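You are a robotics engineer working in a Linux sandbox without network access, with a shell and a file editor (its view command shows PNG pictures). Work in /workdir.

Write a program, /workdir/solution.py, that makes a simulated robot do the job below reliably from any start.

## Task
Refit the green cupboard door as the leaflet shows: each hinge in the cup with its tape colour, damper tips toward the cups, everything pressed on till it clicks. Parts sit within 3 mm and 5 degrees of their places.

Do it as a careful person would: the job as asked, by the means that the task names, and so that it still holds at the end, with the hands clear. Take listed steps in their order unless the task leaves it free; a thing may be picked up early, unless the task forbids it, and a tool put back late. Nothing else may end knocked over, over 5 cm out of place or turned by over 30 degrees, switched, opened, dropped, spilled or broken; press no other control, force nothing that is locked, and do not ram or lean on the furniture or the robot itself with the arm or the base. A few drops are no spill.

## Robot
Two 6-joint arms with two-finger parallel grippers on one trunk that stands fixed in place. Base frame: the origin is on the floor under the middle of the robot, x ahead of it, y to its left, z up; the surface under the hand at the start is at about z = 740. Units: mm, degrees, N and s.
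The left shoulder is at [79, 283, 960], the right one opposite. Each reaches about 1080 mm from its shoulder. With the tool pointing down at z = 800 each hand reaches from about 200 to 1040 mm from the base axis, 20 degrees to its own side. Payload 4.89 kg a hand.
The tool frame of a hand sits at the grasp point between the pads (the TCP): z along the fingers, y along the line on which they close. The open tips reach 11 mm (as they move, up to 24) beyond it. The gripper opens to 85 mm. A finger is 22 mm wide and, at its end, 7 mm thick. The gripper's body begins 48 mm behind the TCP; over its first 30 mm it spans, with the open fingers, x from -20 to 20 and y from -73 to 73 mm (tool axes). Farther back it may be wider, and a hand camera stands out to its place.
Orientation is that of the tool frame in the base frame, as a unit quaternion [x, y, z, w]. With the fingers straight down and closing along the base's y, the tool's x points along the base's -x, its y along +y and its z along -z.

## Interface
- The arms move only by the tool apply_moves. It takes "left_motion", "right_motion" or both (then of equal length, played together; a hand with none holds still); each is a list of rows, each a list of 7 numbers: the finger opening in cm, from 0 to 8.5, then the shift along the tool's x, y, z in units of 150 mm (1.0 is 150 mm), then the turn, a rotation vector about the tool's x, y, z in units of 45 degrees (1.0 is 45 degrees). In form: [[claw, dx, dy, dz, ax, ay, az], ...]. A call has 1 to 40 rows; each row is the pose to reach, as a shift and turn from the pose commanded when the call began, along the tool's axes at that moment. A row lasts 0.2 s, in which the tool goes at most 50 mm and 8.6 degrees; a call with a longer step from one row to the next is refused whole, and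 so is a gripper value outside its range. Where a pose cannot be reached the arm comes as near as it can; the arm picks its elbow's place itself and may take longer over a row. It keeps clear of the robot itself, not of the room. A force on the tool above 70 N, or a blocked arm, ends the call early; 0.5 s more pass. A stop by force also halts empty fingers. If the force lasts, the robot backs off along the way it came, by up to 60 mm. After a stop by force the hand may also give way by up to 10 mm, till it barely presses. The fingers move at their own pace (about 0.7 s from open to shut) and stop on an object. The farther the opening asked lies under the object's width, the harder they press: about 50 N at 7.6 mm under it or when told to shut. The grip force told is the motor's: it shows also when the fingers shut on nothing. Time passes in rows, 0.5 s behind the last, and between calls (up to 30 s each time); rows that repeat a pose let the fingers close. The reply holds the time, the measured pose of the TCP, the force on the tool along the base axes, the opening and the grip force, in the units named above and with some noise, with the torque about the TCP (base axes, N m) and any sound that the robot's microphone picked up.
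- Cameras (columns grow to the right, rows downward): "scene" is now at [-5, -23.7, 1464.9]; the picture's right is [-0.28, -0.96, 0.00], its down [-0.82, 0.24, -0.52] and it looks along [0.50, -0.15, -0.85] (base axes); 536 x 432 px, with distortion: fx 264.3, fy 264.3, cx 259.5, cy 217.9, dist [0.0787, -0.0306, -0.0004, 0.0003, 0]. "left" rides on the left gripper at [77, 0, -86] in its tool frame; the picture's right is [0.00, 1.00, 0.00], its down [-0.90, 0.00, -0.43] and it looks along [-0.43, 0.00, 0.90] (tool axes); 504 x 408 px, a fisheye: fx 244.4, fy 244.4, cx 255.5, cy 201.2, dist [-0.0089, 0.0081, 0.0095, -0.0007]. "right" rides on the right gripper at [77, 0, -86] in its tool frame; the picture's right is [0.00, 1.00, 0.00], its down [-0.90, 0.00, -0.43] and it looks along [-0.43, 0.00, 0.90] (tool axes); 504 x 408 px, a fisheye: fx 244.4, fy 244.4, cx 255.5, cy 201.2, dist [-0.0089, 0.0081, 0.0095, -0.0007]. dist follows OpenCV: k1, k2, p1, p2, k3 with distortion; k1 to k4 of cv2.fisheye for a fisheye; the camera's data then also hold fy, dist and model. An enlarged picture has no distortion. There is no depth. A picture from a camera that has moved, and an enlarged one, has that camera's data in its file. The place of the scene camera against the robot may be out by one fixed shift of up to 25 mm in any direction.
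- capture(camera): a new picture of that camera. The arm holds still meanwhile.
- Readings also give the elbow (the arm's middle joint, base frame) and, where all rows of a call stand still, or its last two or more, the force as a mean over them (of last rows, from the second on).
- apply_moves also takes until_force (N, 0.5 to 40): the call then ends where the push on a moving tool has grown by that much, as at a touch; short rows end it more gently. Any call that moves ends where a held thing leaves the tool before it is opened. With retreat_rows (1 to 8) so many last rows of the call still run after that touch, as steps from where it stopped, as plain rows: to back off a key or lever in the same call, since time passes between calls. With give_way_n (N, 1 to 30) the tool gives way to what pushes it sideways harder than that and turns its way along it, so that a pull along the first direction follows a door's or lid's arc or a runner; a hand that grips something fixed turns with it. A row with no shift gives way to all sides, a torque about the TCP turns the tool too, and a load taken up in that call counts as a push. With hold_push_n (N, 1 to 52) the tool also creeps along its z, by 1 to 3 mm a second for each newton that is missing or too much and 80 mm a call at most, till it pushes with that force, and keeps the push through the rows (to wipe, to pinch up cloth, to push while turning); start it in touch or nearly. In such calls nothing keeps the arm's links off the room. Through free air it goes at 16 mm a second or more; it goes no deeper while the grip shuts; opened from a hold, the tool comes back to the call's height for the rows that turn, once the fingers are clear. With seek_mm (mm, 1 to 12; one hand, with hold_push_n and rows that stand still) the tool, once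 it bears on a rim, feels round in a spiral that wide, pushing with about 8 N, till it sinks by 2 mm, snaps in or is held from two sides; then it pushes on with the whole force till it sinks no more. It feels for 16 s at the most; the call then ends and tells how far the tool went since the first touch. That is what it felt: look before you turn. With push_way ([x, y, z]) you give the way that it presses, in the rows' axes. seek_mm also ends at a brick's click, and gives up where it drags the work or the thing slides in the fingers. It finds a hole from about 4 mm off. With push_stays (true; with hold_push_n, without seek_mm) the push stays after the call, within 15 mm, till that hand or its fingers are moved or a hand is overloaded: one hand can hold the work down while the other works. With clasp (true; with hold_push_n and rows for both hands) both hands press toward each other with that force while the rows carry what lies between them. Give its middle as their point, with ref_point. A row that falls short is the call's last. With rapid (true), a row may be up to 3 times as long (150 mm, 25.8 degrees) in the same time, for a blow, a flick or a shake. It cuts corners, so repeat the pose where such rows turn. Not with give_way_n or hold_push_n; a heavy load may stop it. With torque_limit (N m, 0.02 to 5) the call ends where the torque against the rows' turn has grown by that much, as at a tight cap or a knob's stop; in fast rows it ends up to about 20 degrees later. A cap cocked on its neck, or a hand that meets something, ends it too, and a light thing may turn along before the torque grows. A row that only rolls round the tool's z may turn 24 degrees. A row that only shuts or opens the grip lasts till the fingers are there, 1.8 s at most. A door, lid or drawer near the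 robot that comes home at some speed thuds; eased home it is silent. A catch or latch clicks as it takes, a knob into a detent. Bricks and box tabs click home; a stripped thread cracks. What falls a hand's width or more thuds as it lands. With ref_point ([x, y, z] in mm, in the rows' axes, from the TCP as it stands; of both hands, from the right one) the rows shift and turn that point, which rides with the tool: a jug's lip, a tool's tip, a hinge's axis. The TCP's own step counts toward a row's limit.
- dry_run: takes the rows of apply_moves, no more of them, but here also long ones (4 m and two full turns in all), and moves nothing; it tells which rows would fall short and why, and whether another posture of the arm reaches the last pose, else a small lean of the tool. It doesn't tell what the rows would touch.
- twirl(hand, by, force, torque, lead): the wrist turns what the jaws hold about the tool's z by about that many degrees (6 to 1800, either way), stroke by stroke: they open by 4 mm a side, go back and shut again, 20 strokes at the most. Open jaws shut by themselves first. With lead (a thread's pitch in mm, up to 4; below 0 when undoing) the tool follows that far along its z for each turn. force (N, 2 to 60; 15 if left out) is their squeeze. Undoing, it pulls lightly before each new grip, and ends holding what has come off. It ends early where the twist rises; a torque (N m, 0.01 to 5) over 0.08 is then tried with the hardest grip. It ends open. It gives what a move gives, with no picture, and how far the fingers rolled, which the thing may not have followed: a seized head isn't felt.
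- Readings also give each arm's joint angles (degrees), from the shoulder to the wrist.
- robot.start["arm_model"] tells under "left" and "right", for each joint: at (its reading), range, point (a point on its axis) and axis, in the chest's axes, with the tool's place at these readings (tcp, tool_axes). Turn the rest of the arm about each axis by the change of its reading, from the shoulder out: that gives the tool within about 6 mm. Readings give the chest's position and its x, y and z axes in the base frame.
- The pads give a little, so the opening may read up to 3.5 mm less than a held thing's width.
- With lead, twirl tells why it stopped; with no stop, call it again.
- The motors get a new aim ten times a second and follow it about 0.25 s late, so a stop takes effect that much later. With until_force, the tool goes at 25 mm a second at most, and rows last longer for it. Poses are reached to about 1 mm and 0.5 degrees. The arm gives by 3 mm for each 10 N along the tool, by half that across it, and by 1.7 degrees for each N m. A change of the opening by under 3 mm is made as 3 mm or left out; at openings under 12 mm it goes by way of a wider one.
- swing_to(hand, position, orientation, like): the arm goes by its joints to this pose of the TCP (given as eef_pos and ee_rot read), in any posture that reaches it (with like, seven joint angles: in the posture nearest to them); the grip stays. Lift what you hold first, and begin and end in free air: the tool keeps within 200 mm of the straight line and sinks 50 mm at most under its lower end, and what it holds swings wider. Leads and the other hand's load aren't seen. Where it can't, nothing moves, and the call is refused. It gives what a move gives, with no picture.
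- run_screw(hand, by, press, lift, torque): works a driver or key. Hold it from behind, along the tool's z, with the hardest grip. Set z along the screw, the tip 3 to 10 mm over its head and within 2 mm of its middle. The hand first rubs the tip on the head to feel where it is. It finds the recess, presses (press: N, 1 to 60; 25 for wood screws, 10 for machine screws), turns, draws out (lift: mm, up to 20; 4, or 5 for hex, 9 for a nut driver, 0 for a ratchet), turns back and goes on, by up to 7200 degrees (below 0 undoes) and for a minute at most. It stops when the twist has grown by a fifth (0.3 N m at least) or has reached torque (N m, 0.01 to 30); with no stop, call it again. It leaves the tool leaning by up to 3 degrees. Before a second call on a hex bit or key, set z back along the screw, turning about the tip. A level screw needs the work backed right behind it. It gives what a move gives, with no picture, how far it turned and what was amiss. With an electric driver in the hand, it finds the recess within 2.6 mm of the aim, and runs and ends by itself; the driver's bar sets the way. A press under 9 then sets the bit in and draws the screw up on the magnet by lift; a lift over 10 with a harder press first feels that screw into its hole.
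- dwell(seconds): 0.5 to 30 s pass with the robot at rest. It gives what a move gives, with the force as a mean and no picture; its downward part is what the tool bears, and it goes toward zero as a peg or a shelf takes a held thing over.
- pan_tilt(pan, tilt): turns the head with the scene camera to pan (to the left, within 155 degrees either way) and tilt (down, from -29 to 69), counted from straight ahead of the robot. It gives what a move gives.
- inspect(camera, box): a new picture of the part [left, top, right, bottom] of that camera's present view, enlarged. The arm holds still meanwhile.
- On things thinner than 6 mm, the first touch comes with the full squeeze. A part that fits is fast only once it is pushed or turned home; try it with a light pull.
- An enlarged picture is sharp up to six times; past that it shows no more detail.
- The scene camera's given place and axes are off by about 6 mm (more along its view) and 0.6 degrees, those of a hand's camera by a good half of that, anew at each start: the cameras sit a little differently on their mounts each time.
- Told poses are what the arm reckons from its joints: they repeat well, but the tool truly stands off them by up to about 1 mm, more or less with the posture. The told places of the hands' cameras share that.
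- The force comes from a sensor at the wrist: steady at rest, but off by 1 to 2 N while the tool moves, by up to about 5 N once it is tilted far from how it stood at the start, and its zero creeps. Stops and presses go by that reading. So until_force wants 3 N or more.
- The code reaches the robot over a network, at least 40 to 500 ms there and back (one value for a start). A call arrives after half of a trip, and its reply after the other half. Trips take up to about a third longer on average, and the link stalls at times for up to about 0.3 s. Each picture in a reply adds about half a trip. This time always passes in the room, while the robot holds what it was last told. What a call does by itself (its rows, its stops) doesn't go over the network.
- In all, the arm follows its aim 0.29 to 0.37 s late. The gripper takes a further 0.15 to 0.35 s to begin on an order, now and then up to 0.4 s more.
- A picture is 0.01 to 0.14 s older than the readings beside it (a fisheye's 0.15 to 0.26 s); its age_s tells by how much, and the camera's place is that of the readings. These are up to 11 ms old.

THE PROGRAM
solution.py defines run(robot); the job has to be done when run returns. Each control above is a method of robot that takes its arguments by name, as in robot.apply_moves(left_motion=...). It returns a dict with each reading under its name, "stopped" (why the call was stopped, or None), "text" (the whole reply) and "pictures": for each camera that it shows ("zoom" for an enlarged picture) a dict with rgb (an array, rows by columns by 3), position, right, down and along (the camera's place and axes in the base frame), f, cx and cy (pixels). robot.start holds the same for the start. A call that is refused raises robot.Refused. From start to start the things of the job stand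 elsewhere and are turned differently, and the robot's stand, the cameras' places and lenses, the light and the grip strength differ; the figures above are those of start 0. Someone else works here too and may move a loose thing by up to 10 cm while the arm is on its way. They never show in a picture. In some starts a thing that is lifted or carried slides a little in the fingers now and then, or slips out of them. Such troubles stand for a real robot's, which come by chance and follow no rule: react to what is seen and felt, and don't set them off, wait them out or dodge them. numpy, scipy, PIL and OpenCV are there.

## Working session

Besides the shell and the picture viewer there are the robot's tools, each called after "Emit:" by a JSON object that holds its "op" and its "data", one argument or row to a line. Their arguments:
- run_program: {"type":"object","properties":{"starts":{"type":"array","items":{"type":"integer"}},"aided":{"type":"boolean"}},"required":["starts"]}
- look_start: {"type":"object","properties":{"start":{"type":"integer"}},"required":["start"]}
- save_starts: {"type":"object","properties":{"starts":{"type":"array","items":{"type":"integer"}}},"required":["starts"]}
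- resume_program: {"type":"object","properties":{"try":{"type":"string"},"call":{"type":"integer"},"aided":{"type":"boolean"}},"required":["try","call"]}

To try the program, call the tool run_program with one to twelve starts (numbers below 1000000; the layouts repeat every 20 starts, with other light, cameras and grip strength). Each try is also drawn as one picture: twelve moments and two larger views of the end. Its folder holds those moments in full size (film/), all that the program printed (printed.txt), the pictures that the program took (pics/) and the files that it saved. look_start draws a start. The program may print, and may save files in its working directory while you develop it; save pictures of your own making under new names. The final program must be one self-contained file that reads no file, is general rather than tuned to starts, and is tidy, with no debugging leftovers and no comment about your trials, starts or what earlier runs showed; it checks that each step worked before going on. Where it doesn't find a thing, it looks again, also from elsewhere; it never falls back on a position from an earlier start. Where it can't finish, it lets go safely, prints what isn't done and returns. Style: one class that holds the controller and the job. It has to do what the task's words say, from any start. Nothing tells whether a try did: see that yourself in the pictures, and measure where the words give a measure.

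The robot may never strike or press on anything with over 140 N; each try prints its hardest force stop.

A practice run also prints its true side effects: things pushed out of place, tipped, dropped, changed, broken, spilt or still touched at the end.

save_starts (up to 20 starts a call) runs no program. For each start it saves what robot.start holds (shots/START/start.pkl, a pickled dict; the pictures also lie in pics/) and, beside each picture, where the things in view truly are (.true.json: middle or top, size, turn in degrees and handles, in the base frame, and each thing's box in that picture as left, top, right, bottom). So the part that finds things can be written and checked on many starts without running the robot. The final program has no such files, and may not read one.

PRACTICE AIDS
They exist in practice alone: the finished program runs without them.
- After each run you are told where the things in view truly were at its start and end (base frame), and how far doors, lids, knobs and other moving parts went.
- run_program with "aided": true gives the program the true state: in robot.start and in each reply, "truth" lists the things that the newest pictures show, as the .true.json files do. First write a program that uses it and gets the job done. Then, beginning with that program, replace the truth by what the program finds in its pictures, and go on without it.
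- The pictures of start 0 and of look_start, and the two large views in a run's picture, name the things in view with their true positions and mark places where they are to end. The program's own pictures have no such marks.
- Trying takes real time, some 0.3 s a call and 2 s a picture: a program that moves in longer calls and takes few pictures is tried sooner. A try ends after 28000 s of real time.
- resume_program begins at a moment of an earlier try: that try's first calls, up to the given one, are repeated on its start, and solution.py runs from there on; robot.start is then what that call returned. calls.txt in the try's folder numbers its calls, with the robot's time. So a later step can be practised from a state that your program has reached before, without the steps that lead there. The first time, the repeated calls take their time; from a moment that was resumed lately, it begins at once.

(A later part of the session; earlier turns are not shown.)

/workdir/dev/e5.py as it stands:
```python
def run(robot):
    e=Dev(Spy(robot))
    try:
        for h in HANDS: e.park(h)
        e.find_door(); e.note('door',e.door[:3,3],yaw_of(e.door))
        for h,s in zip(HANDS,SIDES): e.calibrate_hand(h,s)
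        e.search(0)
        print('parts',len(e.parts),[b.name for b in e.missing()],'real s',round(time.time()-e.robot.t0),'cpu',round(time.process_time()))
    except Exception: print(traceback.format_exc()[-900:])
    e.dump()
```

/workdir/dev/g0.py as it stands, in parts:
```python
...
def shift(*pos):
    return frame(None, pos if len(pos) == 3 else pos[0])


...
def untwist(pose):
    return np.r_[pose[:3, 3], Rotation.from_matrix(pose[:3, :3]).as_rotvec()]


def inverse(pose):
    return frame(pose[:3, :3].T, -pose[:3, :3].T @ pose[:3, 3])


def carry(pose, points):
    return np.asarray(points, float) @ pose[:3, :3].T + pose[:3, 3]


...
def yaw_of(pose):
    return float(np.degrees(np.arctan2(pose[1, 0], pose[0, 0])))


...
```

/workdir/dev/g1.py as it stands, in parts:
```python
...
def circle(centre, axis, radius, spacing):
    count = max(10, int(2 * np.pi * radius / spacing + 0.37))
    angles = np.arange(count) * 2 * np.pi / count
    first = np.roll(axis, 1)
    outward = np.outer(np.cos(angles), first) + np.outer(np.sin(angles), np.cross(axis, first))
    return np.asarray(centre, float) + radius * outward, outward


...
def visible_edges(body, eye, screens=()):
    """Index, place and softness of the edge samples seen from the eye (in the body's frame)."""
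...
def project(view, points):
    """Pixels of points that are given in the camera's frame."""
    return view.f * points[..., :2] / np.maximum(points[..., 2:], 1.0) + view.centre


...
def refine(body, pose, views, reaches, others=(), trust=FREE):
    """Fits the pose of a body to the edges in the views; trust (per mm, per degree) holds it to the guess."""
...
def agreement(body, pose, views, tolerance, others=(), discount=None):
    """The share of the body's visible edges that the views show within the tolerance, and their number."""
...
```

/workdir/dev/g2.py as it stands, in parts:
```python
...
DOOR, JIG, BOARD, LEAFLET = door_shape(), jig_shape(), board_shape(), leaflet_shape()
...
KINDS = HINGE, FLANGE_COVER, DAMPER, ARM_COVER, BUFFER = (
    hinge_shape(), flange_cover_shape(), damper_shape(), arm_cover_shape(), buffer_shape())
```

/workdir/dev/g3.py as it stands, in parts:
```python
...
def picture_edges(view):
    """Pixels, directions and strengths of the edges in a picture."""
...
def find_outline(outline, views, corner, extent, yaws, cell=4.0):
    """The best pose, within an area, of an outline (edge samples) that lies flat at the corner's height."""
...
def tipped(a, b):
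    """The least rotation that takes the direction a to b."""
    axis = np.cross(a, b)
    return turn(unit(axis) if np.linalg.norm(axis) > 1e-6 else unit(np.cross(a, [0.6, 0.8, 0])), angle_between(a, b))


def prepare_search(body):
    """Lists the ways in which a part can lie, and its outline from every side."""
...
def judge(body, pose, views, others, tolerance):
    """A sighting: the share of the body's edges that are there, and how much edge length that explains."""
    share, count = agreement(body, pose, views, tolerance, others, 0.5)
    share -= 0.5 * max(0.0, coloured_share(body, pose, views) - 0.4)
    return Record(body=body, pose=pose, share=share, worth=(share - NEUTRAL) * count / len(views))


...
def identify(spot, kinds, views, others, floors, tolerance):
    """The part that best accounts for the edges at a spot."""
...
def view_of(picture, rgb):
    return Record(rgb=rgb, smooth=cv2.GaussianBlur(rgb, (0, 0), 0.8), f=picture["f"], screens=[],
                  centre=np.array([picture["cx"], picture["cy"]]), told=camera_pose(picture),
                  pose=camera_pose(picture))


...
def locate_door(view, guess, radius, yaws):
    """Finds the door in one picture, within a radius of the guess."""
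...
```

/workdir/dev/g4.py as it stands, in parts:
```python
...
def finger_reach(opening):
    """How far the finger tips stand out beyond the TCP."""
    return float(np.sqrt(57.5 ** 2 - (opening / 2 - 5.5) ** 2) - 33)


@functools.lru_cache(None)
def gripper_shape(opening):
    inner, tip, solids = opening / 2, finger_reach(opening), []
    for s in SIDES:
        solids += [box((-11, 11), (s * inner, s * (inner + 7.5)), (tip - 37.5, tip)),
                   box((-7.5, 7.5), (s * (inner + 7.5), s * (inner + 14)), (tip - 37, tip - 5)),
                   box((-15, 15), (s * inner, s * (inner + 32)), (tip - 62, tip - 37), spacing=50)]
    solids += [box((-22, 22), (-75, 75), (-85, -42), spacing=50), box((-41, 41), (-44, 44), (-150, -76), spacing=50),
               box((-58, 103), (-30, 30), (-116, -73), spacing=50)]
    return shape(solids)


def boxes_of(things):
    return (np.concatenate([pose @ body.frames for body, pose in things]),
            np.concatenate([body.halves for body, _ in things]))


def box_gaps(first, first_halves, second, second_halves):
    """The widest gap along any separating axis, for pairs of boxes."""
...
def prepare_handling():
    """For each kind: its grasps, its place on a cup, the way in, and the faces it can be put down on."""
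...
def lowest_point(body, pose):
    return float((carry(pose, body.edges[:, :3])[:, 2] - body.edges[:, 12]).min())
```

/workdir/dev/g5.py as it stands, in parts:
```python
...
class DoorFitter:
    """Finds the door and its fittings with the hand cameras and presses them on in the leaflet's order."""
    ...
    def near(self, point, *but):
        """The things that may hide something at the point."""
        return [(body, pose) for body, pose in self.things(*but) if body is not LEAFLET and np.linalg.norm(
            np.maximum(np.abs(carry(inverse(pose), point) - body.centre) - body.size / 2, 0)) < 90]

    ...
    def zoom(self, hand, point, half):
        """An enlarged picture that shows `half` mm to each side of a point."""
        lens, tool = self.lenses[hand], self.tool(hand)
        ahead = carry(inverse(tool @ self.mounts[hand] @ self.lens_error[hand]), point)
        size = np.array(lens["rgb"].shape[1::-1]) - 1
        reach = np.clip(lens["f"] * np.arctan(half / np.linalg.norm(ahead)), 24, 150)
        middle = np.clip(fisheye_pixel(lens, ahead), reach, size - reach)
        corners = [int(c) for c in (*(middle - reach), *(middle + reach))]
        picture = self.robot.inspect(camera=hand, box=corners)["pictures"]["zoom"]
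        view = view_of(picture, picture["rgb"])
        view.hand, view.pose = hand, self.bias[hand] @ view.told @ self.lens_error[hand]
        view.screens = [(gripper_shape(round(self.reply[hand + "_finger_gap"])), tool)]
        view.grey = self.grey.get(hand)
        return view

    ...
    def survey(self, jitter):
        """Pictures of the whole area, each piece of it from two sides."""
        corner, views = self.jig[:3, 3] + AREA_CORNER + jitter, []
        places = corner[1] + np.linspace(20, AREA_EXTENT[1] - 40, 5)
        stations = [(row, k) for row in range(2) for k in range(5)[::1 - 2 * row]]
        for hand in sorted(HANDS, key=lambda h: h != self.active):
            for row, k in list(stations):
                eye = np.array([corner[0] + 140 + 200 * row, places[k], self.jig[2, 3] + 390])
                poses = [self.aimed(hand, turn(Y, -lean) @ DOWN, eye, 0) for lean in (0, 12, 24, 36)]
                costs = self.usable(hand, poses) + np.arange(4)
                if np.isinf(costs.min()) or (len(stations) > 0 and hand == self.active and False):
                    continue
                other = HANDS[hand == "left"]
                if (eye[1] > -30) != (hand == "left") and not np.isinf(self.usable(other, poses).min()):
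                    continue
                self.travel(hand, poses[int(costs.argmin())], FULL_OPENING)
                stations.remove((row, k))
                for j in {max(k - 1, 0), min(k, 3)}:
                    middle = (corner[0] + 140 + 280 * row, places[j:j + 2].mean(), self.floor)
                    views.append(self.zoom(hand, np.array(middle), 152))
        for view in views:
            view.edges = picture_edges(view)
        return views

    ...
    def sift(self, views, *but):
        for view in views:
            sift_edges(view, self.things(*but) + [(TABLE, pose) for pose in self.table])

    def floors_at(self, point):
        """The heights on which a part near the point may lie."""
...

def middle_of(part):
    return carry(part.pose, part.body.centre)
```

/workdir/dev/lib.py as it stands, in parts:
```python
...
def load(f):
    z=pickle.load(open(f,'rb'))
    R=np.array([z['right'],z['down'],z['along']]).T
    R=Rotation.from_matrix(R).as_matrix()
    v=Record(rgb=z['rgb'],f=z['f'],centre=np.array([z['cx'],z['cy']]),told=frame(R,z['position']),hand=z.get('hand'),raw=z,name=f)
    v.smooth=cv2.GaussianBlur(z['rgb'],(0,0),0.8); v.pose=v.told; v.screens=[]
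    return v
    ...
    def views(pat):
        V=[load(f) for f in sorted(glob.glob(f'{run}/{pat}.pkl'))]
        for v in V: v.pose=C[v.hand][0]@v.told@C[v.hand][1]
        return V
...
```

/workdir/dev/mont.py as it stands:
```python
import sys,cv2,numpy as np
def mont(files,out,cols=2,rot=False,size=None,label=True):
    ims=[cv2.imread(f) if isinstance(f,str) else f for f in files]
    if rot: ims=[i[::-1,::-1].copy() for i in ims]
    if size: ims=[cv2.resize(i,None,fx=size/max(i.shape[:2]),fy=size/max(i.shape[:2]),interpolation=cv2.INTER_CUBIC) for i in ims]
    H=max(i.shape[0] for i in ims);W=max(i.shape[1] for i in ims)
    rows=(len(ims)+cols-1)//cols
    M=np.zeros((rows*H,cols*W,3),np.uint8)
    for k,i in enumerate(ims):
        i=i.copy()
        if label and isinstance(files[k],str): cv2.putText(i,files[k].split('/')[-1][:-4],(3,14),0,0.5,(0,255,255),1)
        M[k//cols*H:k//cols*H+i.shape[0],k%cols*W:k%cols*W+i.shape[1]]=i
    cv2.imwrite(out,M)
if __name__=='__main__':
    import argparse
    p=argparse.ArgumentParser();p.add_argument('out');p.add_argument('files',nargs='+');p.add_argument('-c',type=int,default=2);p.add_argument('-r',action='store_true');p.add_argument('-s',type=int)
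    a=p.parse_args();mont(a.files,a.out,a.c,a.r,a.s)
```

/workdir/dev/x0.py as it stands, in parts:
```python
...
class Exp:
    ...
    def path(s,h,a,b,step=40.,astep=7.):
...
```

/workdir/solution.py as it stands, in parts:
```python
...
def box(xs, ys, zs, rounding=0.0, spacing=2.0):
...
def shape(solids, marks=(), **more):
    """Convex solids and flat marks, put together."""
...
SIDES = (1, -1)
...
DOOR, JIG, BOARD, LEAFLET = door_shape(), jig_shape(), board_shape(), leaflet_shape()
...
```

View /workdir/runs/008_start20/pics/009_zoom.png

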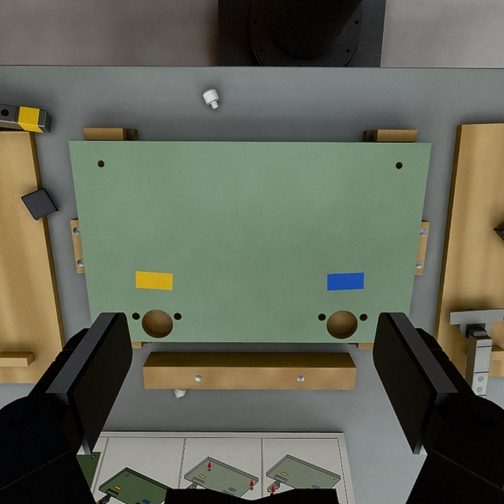

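```bash
cd /workdir; cat > dev/off.py <<'EOF'
# offline access to a run made with the Dev class
import pickle,glob,sys,json,time,os
sys.path.insert(0,'/workdir/dev')
from mont import mont
np.set_printoptions(precision=2,suppress=True,linewidth=170)
BODY={b.name:b for b in KINDS}
def rundir(r):
    return r if '/' in str(r) else sorted(glob.glob(f'/workdir/runs/*{r}'))[-1]
def load_run(r,name='state.pkl'):
    r=rundir(r); d=pickle.load(open(f'{r}/{name}','rb'))
    files=sorted(glob.glob(f'{r}/pics/*_zoom.png'),key=lambda f:int(f.split('/')[-1].split('_')[0]))
    shots=d.get('shots',{}); order=sorted(shots)
    def view(n):
        f=files[order.index(n)]; m=shots[n]; j=json.load(open(f[:-3]+'json'))
        v=view_of(j,cv2.imread(f)[:,:,::-1].copy()); v.hand=m['hand']; v.pose=m['pose']; v.grey=m['grey']; v.tool=m['tool']
        v.screens=[(gripper_shape(round(m['gap'])),m['tool'])]; v.point=m['point']; v.half=m['half']; v.file=f
        return v
    return Record(d=d,view=view,shots=shots,dir=r)
def draw(v,items,scale=1.0,gain=True):
    im=v.rgb[:,:,::-1].copy()
    if gain: im=(255*(im/255.)**0.7).astype(np.uint8)
    im=cv2.resize(im,None,fx=scale,fy=scale,interpolation=cv2.INTER_CUBIC)
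    for body,pose in items:
        T=inverse(v.pose)@pose
        i,p,soft=visible_edges(body,inverse(T)[:3,3])
        for q,s in zip((project(v,carry(T,p))+.5)*scale-.5,soft):
            if abs(q).max()<5000: cv2.circle(im,(int(q[0]*16),int(q[1]*16)),16,(0,255,255) if s else (0,0,255),-1,cv2.LINE_AA,4)
    return im
def deg(T): return untwist(T)*[1,1,1,57.296,57.296,57.296]
EOF
cat > dev/o <<'EOF'
#!/bin/bash
# run a snippet (stdin) with the solution code and offline tools
cd /workdir; cat dev/g[0-9].py dev/off.py - > /tmp/o_$$.py; OMP_NUM_THREADS=1 python3 /tmp/o_$$.py "$@"; rm /tmp/o_$$.py
EOF
chmod +x dev/o
dev/o <<'EOF'
R=load_run('start20'); v=R.view(6)
door=locate_door(v,R.d['door'],56,np.r_[-6:7,174:187]); print(deg(door),agreement(DOOR,door,[v],1.0))
outline = DOOR.edges[DOOR.edges[:, 2] == 0]; print(len(outline))
print(v.loose.sum(),len(v.loose),v.blind.mean())
g=R.d['door']
print(find_outline(outline, [v], g[:3, 3] - 56 * (X + Y), (112,112), yaw_of(g) + np.r_[-6:7,174:187], 4))
cv2.imwrite('/tmp/a.png',np.hstack([draw(v,[(DOOR,door)]),draw(v,v.screens)]))
EOF
```

```text
[ 375.34 -181.77  771.      0.      0.     -6.22] (0.0, 0.0)
512
0 12168 1.0
(np.float32(0.0), array([[   0.99,    0.11,    0.  ,  375.34],
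       [  -0.11,    0.99,    0.  , -181.77],
       [   0.  ,    0.  ,    1.  ,  771.  ],
       [   0.  ,    0.  ,    0.  ,    1.  ]]))
```

View /tmp/a.png

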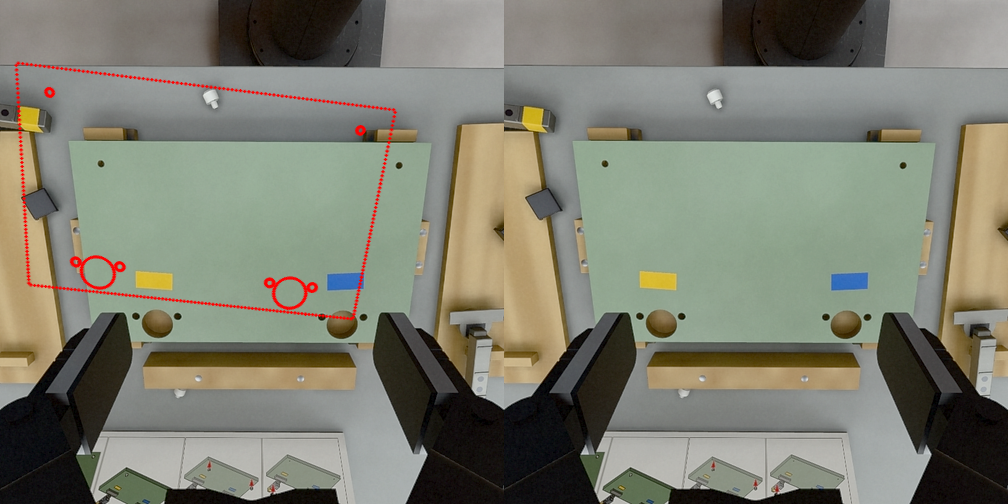

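```bash
cd /workdir; python3 - <<'EOF'
import re
s=open('dev/g4.py').read()
old=s[s.index('@functools.lru_cache(None)\ndef gripper_shape'):s.index('def boxes_of')]
new='''@functools.lru_cache(None)
def finger_shape(opening):
    inner, tip, solids = opening / 2, finger_reach(opening), []
    for s in SIDES:
        solids += [box((-11, 11), (s * inner, s * (inner + 7.5)), (tip - 37.5, tip)),
                   box((-7.5, 7.5), (s * (inner + 7.5), s * (inner + 14)), (tip - 37, tip - 5)),
                   box((-15, 15), (s * inner, s * (inner + 32)), (tip - 62, tip - 37), spacing=50)]
    return shape(solids + [box((-22, 22), (-75, 75), (-85, -42), spacing=50)])


@functools.lru_cache(None)
def gripper_shape(opening):
    """The fingers with the gripper's body and the camera."""
    return shape(finger_shape(opening).solids + [box((-41, 41), (-44, 44), (-150, -76), spacing=50),
                                                 box((-58, 103), (-30, 30), (-116, -73), spacing=50)])


'''
s=s.replace(old,new); open('dev/g4.py','w').write(s)
s=open('dev/g5.py').read()
s=s.replace('view.screens = [(gripper_shape(','view.screens = [(finger_shape(')
s=s.replace(' or (len(stations) > 0 and hand == self.active and False)','')
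i=s.index('def middle_of'); m=s[i:]; s=s[:i].rstrip()+'\n'
open('dev/g5.py','w').write(s)
open('dev/g4.py','a').write('\n\n'+m.rstrip()+'\n')
s=open('dev/off.py').read().replace('gripper_shape(','finger_shape('); open('dev/off.py','w').write(s)
EOF
tail -n 12 dev/g4.py
dev/o <<'EOF'
for r in ('start20','start21'):
    R=load_run(r); v=R.view(6)
    door=locate_door(v,R.d['door'],56,np.r_[-6:7,174:187]); print(deg(door),agreement(DOOR,door,[v],1.0),v.blind.mean())
cv2.imwrite('/tmp/a.png',np.hstack([draw(v,[(DOOR,door)]),draw(v,v.screens)]))
EOF
cat dev/g[0-5].py dev/dbg.py dev/e5.py > solution.py
```

```text
def equivalents(body, pose, spins=24):
    """The poses in which a symmetric part looks the same."""
    return np.array([pose @ turn(Z, angle) for angle in np.linspace(0, 360, body.turns or spins, endpoint=False)])


def lowest_point(body, pose):
    return float((carry(pose, body.edges[:, :3])[:, 2] - body.edges[:, 12]).min())


def middle_of(part):
    return carry(part.pose, part.body.centre)
[ 425.09 -130.84  768.34    0.02   -0.11   -0.02] (np.float64(0.9282780765166635), np.float64(479.0)) 0.25538155076845553
[ 373.21 -128.53  765.64   -0.18   -0.11   -0.16] (np.float64(0.9174592031805029), np.float64(487.0)) 0.24406730284706477
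```

View /tmp/a.png

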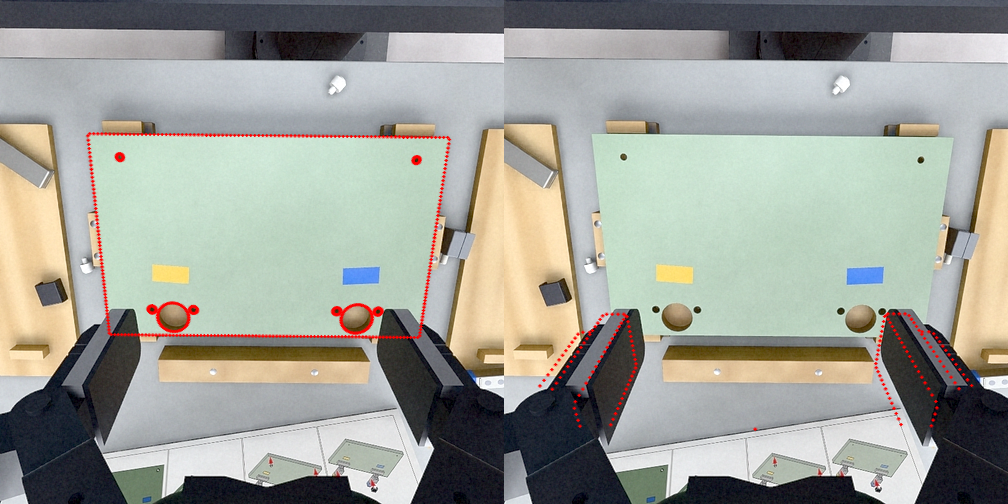

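Emit:
{"op": "run_program", "data": {
  "starts": [20,21],
  "aided": true
}}

```text
start 20: the program ran to its end; ended at 25 s after 8 calls; force stops 0; side effects: none; picture: runs/009_start20/film.png
truly, at the start (base frame, mm): blue taped hinge middle [561.0, 136.0, 766.0], turned -86.0 degrees; yellow taped hinge middle [291.0, -402.0, 754.0], turned -3.0 degrees; flange cover middle [472.0, 246.0, 745.0], turned 135.0 degrees; flange cover middle [540.0, -490.0, 751.0], turned -143.0 degrees; hinge damper middle [312.0, 212.0, 756.0], turned -137.0 degrees; hinge damper middle [320.0, -555.0, 752.0], turned -171.0 degrees; arm cover middle [405.0, 159.0, 757.0], turned 137.0 degrees; arm cover middle [380.0, -359.0, 751.0], turned 115.0 degrees; door buffer middle [273.0, -169.0, 747.0], turned 25.0 degrees; door buffer middle [618.0, -220.0, 747.0], turned -24.0 degrees; leaflet middle [778.0, -215.0, 873.0], turned -90.0 degrees; green cupboard door middle [425.0, -130.0, 761.0], turned -90.0 degrees; fittings board middle [444.0, 149.0, 752.0], turned -88.0 degrees; fittings board middle [455.0, -415.0, 752.0], turned -90.0 degrees
truly, at the end (base frame, mm): blue taped hinge middle [561.0, 136.0, 766.0], turned -86.0 degrees; yellow taped hinge middle [291.0, -402.0, 754.0], turned -3.0 degrees; flange cover middle [472.0, 246.0, 745.0], turned 135.0 degrees; flange cover middle [540.0, -490.0, 751.0], turned -143.0 degrees; hinge damper middle [312.0, 212.0, 756.0], turned -137.0 degrees; hinge damper middle [320.0, -555.0, 752.0], turned -171.0 degrees; arm cover middle [405.0, 159.0, 757.0], turned 137.0 degrees; arm cover middle [380.0, -359.0, 751.0], turned 115.0 degrees; door buffer middle [273.0, -169.0, 747.0], turned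 25.0 degrees; door buffer middle [618.0, -220.0, 747.0], turned -24.0 degrees; green cupboard door middle [425.0, -130.0, 761.0], turned -90.0 degrees; fittings board middle [444.0, 149.0, 752.0], turned -88.0 degrees; knurled piston nut middle [490.0, -830.0, 875.0], turned -90.0 degrees; brass gland middle [490.0, -830.0, 855.0], turned -90.0 degrees; blue packing ring middle [490.0, -830.0, 843.0], turned -90.0 degrees; leather packing ring middle [490.0, -830.0, 832.0], turned -90.0 degrees
Traceback (most recent call last):
  File "solution.py", line 1364, in run
    for h,s in zip(HANDS,SIDES): e.calibrate_hand(h,s)
                                 ~~~~~~~~~~~~~~~~^^^^^
  File "solution.py", line 1164, in calibrate_hand
    views += [view] * (agreement(DOOR, view.door, [view], 0.4, [(JIG, view.door)])[0] > 0.5)
             ~~~~~~~^~~~~~~~~~~~~~~~~~~~~~~~~~~~~~~~~~~~~~~~~~~~~~~~~~~~~~~~~~~~~~~~~~~~~~~~
TypeError: can't multiply sequence by non-int of type 'numpy.bool'

start 21: the program ran to its end; ended at 21 s after 8 calls; force stops 0; side effects: none; picture: runs/009_start21/film.png
truly, at the start (base frame, mm): blue taped hinge middle [538.0, 170.0, 761.0], turned -168.0 degrees; yellow taped hinge middle [472.0, -542.0, 751.0], turned 4.0 degrees; flange cover middle [544.0, 44.0, 745.0], turned 29.0 degrees; flange cover middle [291.0, -393.0, 755.0], turned 54.0 degrees; hinge damper middle [382.0, 82.0, 752.0], turned -111.0 degrees; hinge damper middle [353.0, -524.0, 752.0], turned 109.0 degrees; arm cover middle [312.0, 244.0, 747.0], turned -85.0 degrees; arm cover middle [439.0, -378.0, 757.0], turned -77.0 degrees; door buffer middle [215.0, -62.0, 747.0], turned -41.0 degrees; door buffer middle [408.0, -338.0, 747.0], turned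 -165.0 degrees; leaflet middle [737.0, -139.0, 873.0], turned -79.0 degrees; green cupboard door middle [375.0, -130.0, 761.0], turned -90.0 degrees; fittings board middle [405.0, 155.0, 752.0], turned -90.0 degrees; fittings board middle [405.0, -415.0, 752.0], turned -90.0 degrees
truly, at the end (base frame, mm): blue taped hinge middle [538.0, 170.0, 761.0], turned -168.0 degrees; yellow taped hinge middle [472.0, -542.0, 751.0], turned 4.0 degrees; flange cover middle [544.0, 44.0, 745.0], turned 29.0 degrees; flange cover middle [291.0, -393.0, 755.0], turned 54.0 degrees; hinge damper middle [382.0, 82.0, 752.0], turned -111.0 degrees; hinge damper middle [353.0, -524.0, 752.0], turned 109.0 degrees; arm cover middle [312.0, 244.0, 747.0], turned -85.0 degrees; arm cover middle [439.0, -378.0, 757.0], turned -77.0 degrees; door buffer middle [215.0, -62.0, 747.0], turned -41.0 degrees; door buffer middle [408.0, -338.0, 747.0], turned -165.0 degrees; green cupboard door middle [375.0, -130.0, 761.0], turned -90.0 degrees; fittings board middle [405.0, 155.0, 752.0], turned -90.0 degrees; knurled piston nut middle [440.0, -830.0, 875.0], turned -90.0 degrees; brass gland middle [440.0, -830.0, 855.0], turned -90.0 degrees; blue packing ring middle [440.0, -830.0, 843.0], turned -90.0 degrees; leather packing ring middle [440.0, -830.0, 832.0], turned -90.0 degrees
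Traceback (most recent call last):
  File "solution.py", line 1364, in run
    for h,s in zip(HANDS,SIDES): e.calibrate_hand(h,s)
                                 ~~~~~~~~~~~~~~~~^^^^^
  File "solution.py", line 1164, in calibrate_hand
    views += [view] * (agreement(DOOR, view.door, [view], 0.4, [(JIG, view.door)])[0] > 0.5)
             ~~~~~~~^~~~~~~~~~~~~~~~~~~~~~~~~~~~~~~~~~~~~~~~~~~~~~~~~~~~~~~~~~~~~~~~~~~~~~~~
TypeError: can't multiply sequence by non-int of type 'numpy.bool'
```

```bash
cd /workdir; python3 - <<'EOF'
s=open('dev/g5.py').read()
s=s.replace('''                views += [view] * (agreement(DOOR, view.door, [view], 0.4, [(JIG, view.door)])[0] > 0.5)
''','''                if agreement(DOOR, view.door, [view], 0.4, [(JIG, view.door)])[0] > 0.5:
                    views.append(view)
''')
open('dev/g5.py','w').write(s)
EOF
cat dev/g[0-5].py dev/dbg.py dev/e5.py > solution.py; python3 -m pyflakes solution.py 2>&1 | head -5; cat shots/20/pics/*scene.true.json 2>/dev/null | head -c 900; ls shots | head -30; ls shots/0 shots/0/pics
```

```text
python3.13: No module named pyflakes
0
1
10
11
12
13
14
15
16
17
18
19
2
3
4
5
6
7
8
9
shots/0:
pics
start.pkl

shots/0/pics:
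000_left.json
000_left.png
000_left.true.json
000_right.json
000_right.png
000_right.true.json
000_scene.json
000_scene.png
000_scene.true.json
```

Emit:
{"op": "run_program", "data": {
  "starts": [20],
  "aided": true
}}

```text
start 20: the program ran to its end; ended at 395 s after 136 calls; force stops 0; side effects: none; picture: runs/010_start20/film.png
truly, at the start (base frame, mm): blue taped hinge middle [561.0, 136.0, 766.0], turned -86.0 degrees; yellow taped hinge middle [291.0, -402.0, 754.0], turned -3.0 degrees; flange cover middle [472.0, 246.0, 745.0], turned 135.0 degrees; flange cover middle [540.0, -490.0, 751.0], turned -143.0 degrees; hinge damper middle [312.0, 212.0, 756.0], turned -137.0 degrees; hinge damper middle [320.0, -555.0, 752.0], turned -171.0 degrees; arm cover middle [405.0, 159.0, 757.0], turned 137.0 degrees; arm cover middle [380.0, -359.0, 751.0], turned 115.0 degrees; door buffer middle [273.0, -169.0, 747.0], turned 25.0 degrees; door buffer middle [618.0, -220.0, 747.0], turned -24.0 degrees; leaflet middle [778.0, -215.0, 873.0], turned -90.0 degrees; green cupboard door middle [425.0, -130.0, 761.0], turned -90.0 degrees; fittings board middle [444.0, 149.0, 752.0], turned -88.0 degrees; fittings board middle [455.0, -415.0, 752.0], turned -90.0 degrees
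truly, at the end (base frame, mm): blue taped hinge middle [561.0, 136.0, 766.0], turned -86.0 degrees; yellow taped hinge middle [291.0, -402.0, 754.0], turned -3.0 degrees; flange cover middle [472.0, 246.0, 745.0], turned 135.0 degrees; flange cover middle [540.0, -490.0, 751.0], turned -143.0 degrees; hinge damper middle [312.0, 212.0, 756.0], turned -137.0 degrees; hinge damper middle [320.0, -555.0, 752.0], turned -171.0 degrees; arm cover middle [405.0, 159.0, 757.0], turned 137.0 degrees; arm cover middle [380.0, -359.0, 751.0], turned 115.0 degrees; door buffer middle [273.0, -169.0, 747.0], turned 25.0 degrees; door buffer middle [618.0, -220.0, 747.0], turned -24.0 degrees; fittings board middle [444.0, 149.0, 752.0], turned -88.0 degrees; knurled piston nut middle [490.0, -830.0, 875.0], turned -90.0 degrees; brass gland middle [490.0, -830.0, 855.0], turned -90.0 degrees; blue packing ring middle [490.0, -830.0, 843.0], turned -90.0 degrees; leaflet middle [778.0, -215.0, 873.0], turned -90.0 degrees; leather packing ring middle [490.0, -830.0, 832.0], turned -90.0 degrees
parts 7 ['hinge', 'flange cover'] real s 472 cpu 47
```

```bash
cd /workdir; grep -E '^  >' runs/010_start20/log.txt | cut -c1-190
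```

```text
  > door [ 430.81 -125.87  771.  ] -0.30 [14s]
  > calibrated left 6 [ 0.42  2.12 -3.08  0.03  0.08 -0.02] [ 425.93 -129.83  771.82] 0.03 [0.98 1.02 1.  ] [48s]
  > calibrated right 6 [ 3.63 -0.73 -4.22 -0.51 -0.12  0.02] [ 425.31 -128.81  769.78] 0.00 [1.02 1.   0.98] [92s]
  > outline 0.53 [ 18. 278. -21.] 3.00 [163s]
  > outline 0.55 [  30. -286.  -21.] 0.00 [163s]
  > outline 0.62 [260. -84. -31.] 0.00 [164s]
  > outline 0.27 [ 240. -674.  -31.] 0.00 [164s]
  > outline 0.55 [-182.  410.  -31.] 0.00 [165s]
  > hint [ 287.93 -437.83  752.82] (hinge 0.51 46.33) [168s]
  > hint [523.93 130.17 752.82] (hinge 0.75 139.26) [169s]
  > hint [ 275.93 -169.83  752.82] (buffer 0.56 16.10) [170s]
  > hint [ 615.93 -217.83  752.82] (buffer 0.57 15.96) [171s]
  > hint [307.93 222.17 752.82] (damper 0.64 37.23) [172s]
  > hint [ 323.93 -545.83  752.82] (arm cover 0.53 15.19) [173s]
  > hint [ 743.93 -485.83  752.82] None [174s]
  > hint [723.93 118.17 752.82] None [175s]
  > hint [491.93 218.17 752.82] (flange cover 0.62 32.06) [176s]
  > hint [ 515.93 -505.83  752.82] (flange cover 0.59 27.76) [177s]
  > hint [ 371.93 -357.83  752.82] (arm cover 0.70 30.86) [178s]
  > hint [411.93 154.17 752.82] (arm cover 0.75 37.30) [179s]
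  > hint [623.93 274.17 752.82] None [180s]
  > hint [ 463.93 -253.83  752.82] None [182s]
  > hint [ 655.93 -601.83  752.82] (arm cover 0.52 19.43) [182s]
  > examine left [313.22 212.65 757.08] (damper 0.77 53.77 [313.14 212.53 756.96] 25.00) [217s]
  > examine left [406.1  159.46 758.22] (arm cover 0.88 50.18 [406.07 159.26 757.66] 0.00) [234s]
  > examine left [471.52 246.23 745.83] (flange cover 0.77 50.41 [472.44 246.34 744.84] 11.71) [254s]
  > examine left [562.3  136.58 766.95] (hinge 0.71 131.20 [562.09 136.79 767.03] 0.18) [275s]
  > examine right [ 274.07 -169.14  748.12] (buffer 0.81 34.03 [ 273.89 -168.95  748.39] 89.47) [305s]
  > examine right [ 292.73 -403.2   754.34] (hinge 0.68 114.75 [ 292.13 -403.22  755.91] 22.82) [328s]
  > examine right [ 382.08 -358.61  751.46] (arm cover 0.87 43.25 [ 381.38 -358.86  753.04] 26.38) [348s]
  > examine right [ 541.65 -492.12  754.35] (flange cover 0.80 55.05 [ 541.16 -490.38  751.45] 8.40) [368s]
  > examine right [ 620.2  -219.07  746.86] (buffer 0.81 29.61 [ 618.98 -219.46  748.02] 89.64) [387s]
  > examine right [ 663.72 -623.73  757.84] None [405s]
  > examine right [ 325.22 -562.96  756.53] (damper 0.75 53.57 [ 321.41 -556.18  754.13] 0.00) [426s]
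  > examine right [ 743.93 -485.83  752.82] None [446s]
  > examine left [723.93 118.17 752.82] None [472s]
```

```bash
cd /workdir; grep -nE 'zoom|examine' runs/010_start20/log.txt | awk '/examine/{print p3,p2,p1,$0} {p3=p2;p2=p1;p1=$1}' | cut -c1-110 | sed -n 1,7p
cat >> dev/off.py <<'EOF'
def fitter_of(R):
    if not hasattr(HINGE,'lies'):
        for b in KINDS: prepare_search(b)
        prepare_handling()
    e=DoorFitter.__new__(DoorFitter); vars(e).update(R.d)
    e.parts=[Record(**{**p,'body':BODY[p['body']]}) for p in R.d['parts']]
    e.held=e.parts[R.d['held'][0]] if R.d['held'] else None
    return e
def examinations(R):
    out=[];z=[]
    for l in open(R.dir+'/log.txt'):
        if ' zoom' in l: z.append(int(l[1:].split()[0]))
        if '> examine' in l: out.append((z[-3:],l.strip()))
    return out
EOF
dev/o <<'EOF'
R=load_run('010_start20'); e=fitter_of(R); ims=[]
E=examinations(R); allp=e.parts
for k in (2,5):
    V=[R.view(n) for n in E[k][0]]
    for v in V: v.edges=picture_edges(v)
    e.parts=allp; e.sift(V); pt=V[0].point
    p=identify(pt,KINDS,V,e.near(pt),e.floors_at(pt),0.3); print(p.body.name,p.share,middle_of(p),p.pose[2,:3],lowest_point(p.body,p.pose),e.floor)
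    ims+=[draw(v,[(p.body,p.pose)]) for v in V]
mont(ims,'/tmp/a.png',3)
EOF
```

```text
80:#58 82:#60 84:#62 85:  > examine left [313.22 212.65 757.08] (damper 0.77 53.77 [313.14 212.53 756.96] 25.0
87:#64 89:#66 91:#68 92:  > examine left [406.1  159.46 758.22] (arm cover 0.88 50.18 [406.07 159.26 757.66] 0
94:#70 96:#72 98:#74 99:  > examine left [471.52 246.23 745.83] (flange cover 0.77 50.41 [472.44 246.34 744.84
101:#76 103:#78 105:#80 106:  > examine left [562.3  136.58 766.95] (hinge 0.71 131.20 [562.09 136.79 767.03] 
109:#83 111:#85 113:#87 114:  > examine right [ 274.07 -169.14  748.12] (buffer 0.81 34.03 [ 273.89 -168.95  7
116:#89 118:#91 120:#93 121:  > examine right [ 292.73 -403.2   754.34] (hinge 0.68 114.75 [ 292.13 -403.22  7
123:#95 125:#97 127:#99 128:  > examine right [ 382.08 -358.61  751.46] (arm cover 0.87 43.25 [ 381.38 -358.86
flange cover 0.7677596786619307 [472.44 246.34 744.84] [ 0.2  -0.    0.98] 737.3876721840027 740.8168674194163
hinge 0.680804354296111 [ 292.13 -403.22  755.91] [-0.15 -0.36  0.92] 731.5848652257116 740.8168674194163
```

View /tmp/a.png

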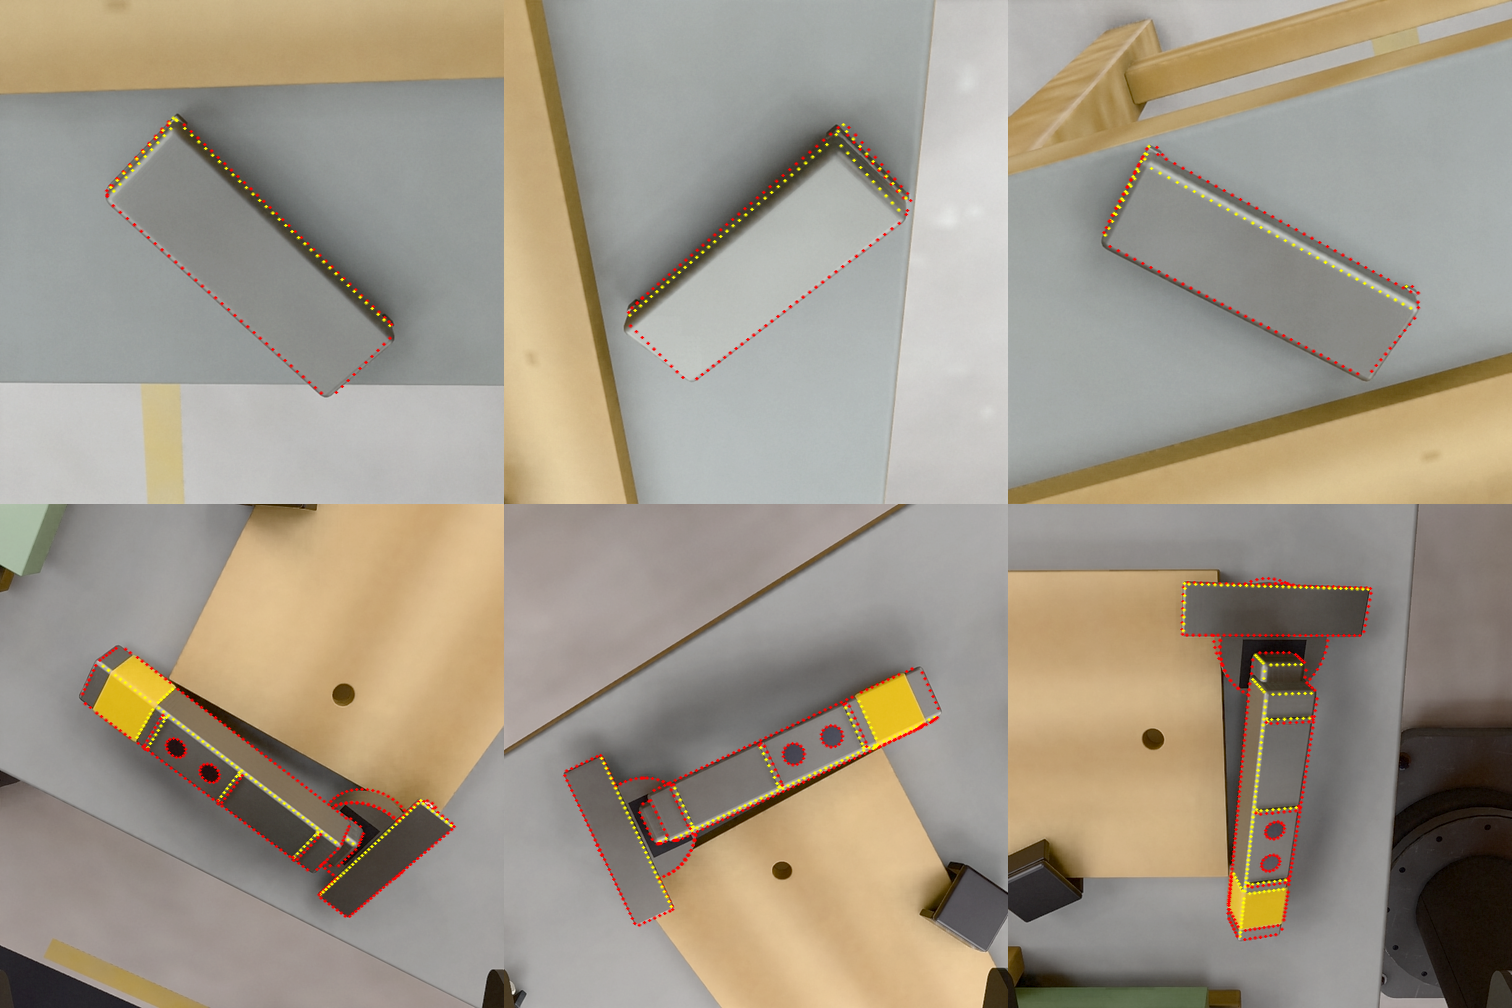

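```bash
cd /workdir; dev/o <<'EOF'
R=load_run('010_start20'); e=fitter_of(R); ims=[]
E=examinations(R); allp=e.parts
for k in (2,):
    V=[R.view(n) for n in E[k][0]]
    for v in V: v.edges=picture_edges(v)
    e.parts=allp; e.sift(V); pt=V[0].point
    p=identify(pt,KINDS,V,e.near(pt),e.floors_at(pt),0.3); b=p.body
    for dz in (-1,0,1):
      for tz in (0.25,3):
        T=p.pose@shift(b.centre)@tipped(Z,p.pose[2,:3])@shift(-b.centre); T[2,3]=e.floor+dz
        T=refine(b,T,V,(1.7,.9,.6,.45),[],(.25,.25,tz,100,100,.06)); s=judge(b,T,V,[],0.3); print(dz,tz,round(s.share,3),middle_of(s),T[2,3]-e.floor,[round(agreement(b,T,[v],.3)[0],2) for v in V])
    for v in V:
        im=draw(v,[(b,T)],2); ims.append(im[200:840,180:840])
mont(ims,'/tmp/a.png',3)
EOF
```

```text
-1 0.25 0.732 [472.33 245.88 745.7 ] -0.4397253896759139 [np.float64(0.68), np.float64(0.65), np.float64(0.87)]
-1 3 0.705 [472.08 246.04 745.25] -0.8898121503922312 [np.float64(0.64), np.float64(0.58), np.float64(0.91)]
0 0.25 0.754 [472.32 246.15 746.27] 0.124409280161899 [np.float64(0.74), np.float64(0.62), np.float64(0.92)]
0 3 0.752 [472.32 246.14 746.21] 0.06874761744234092 [np.float64(0.74), np.float64(0.61), np.float64(0.92)]
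1 0.25 0.758 [472.32 246.15 746.27] 0.12855897587360232 [np.float64(0.75), np.float64(0.62), np.float64(0.92)]
1 3 0.641 [472.18 246.15 746.93] 0.7837597863692736 [np.float64(0.66), np.float64(0.55), np.float64(0.72)]
```

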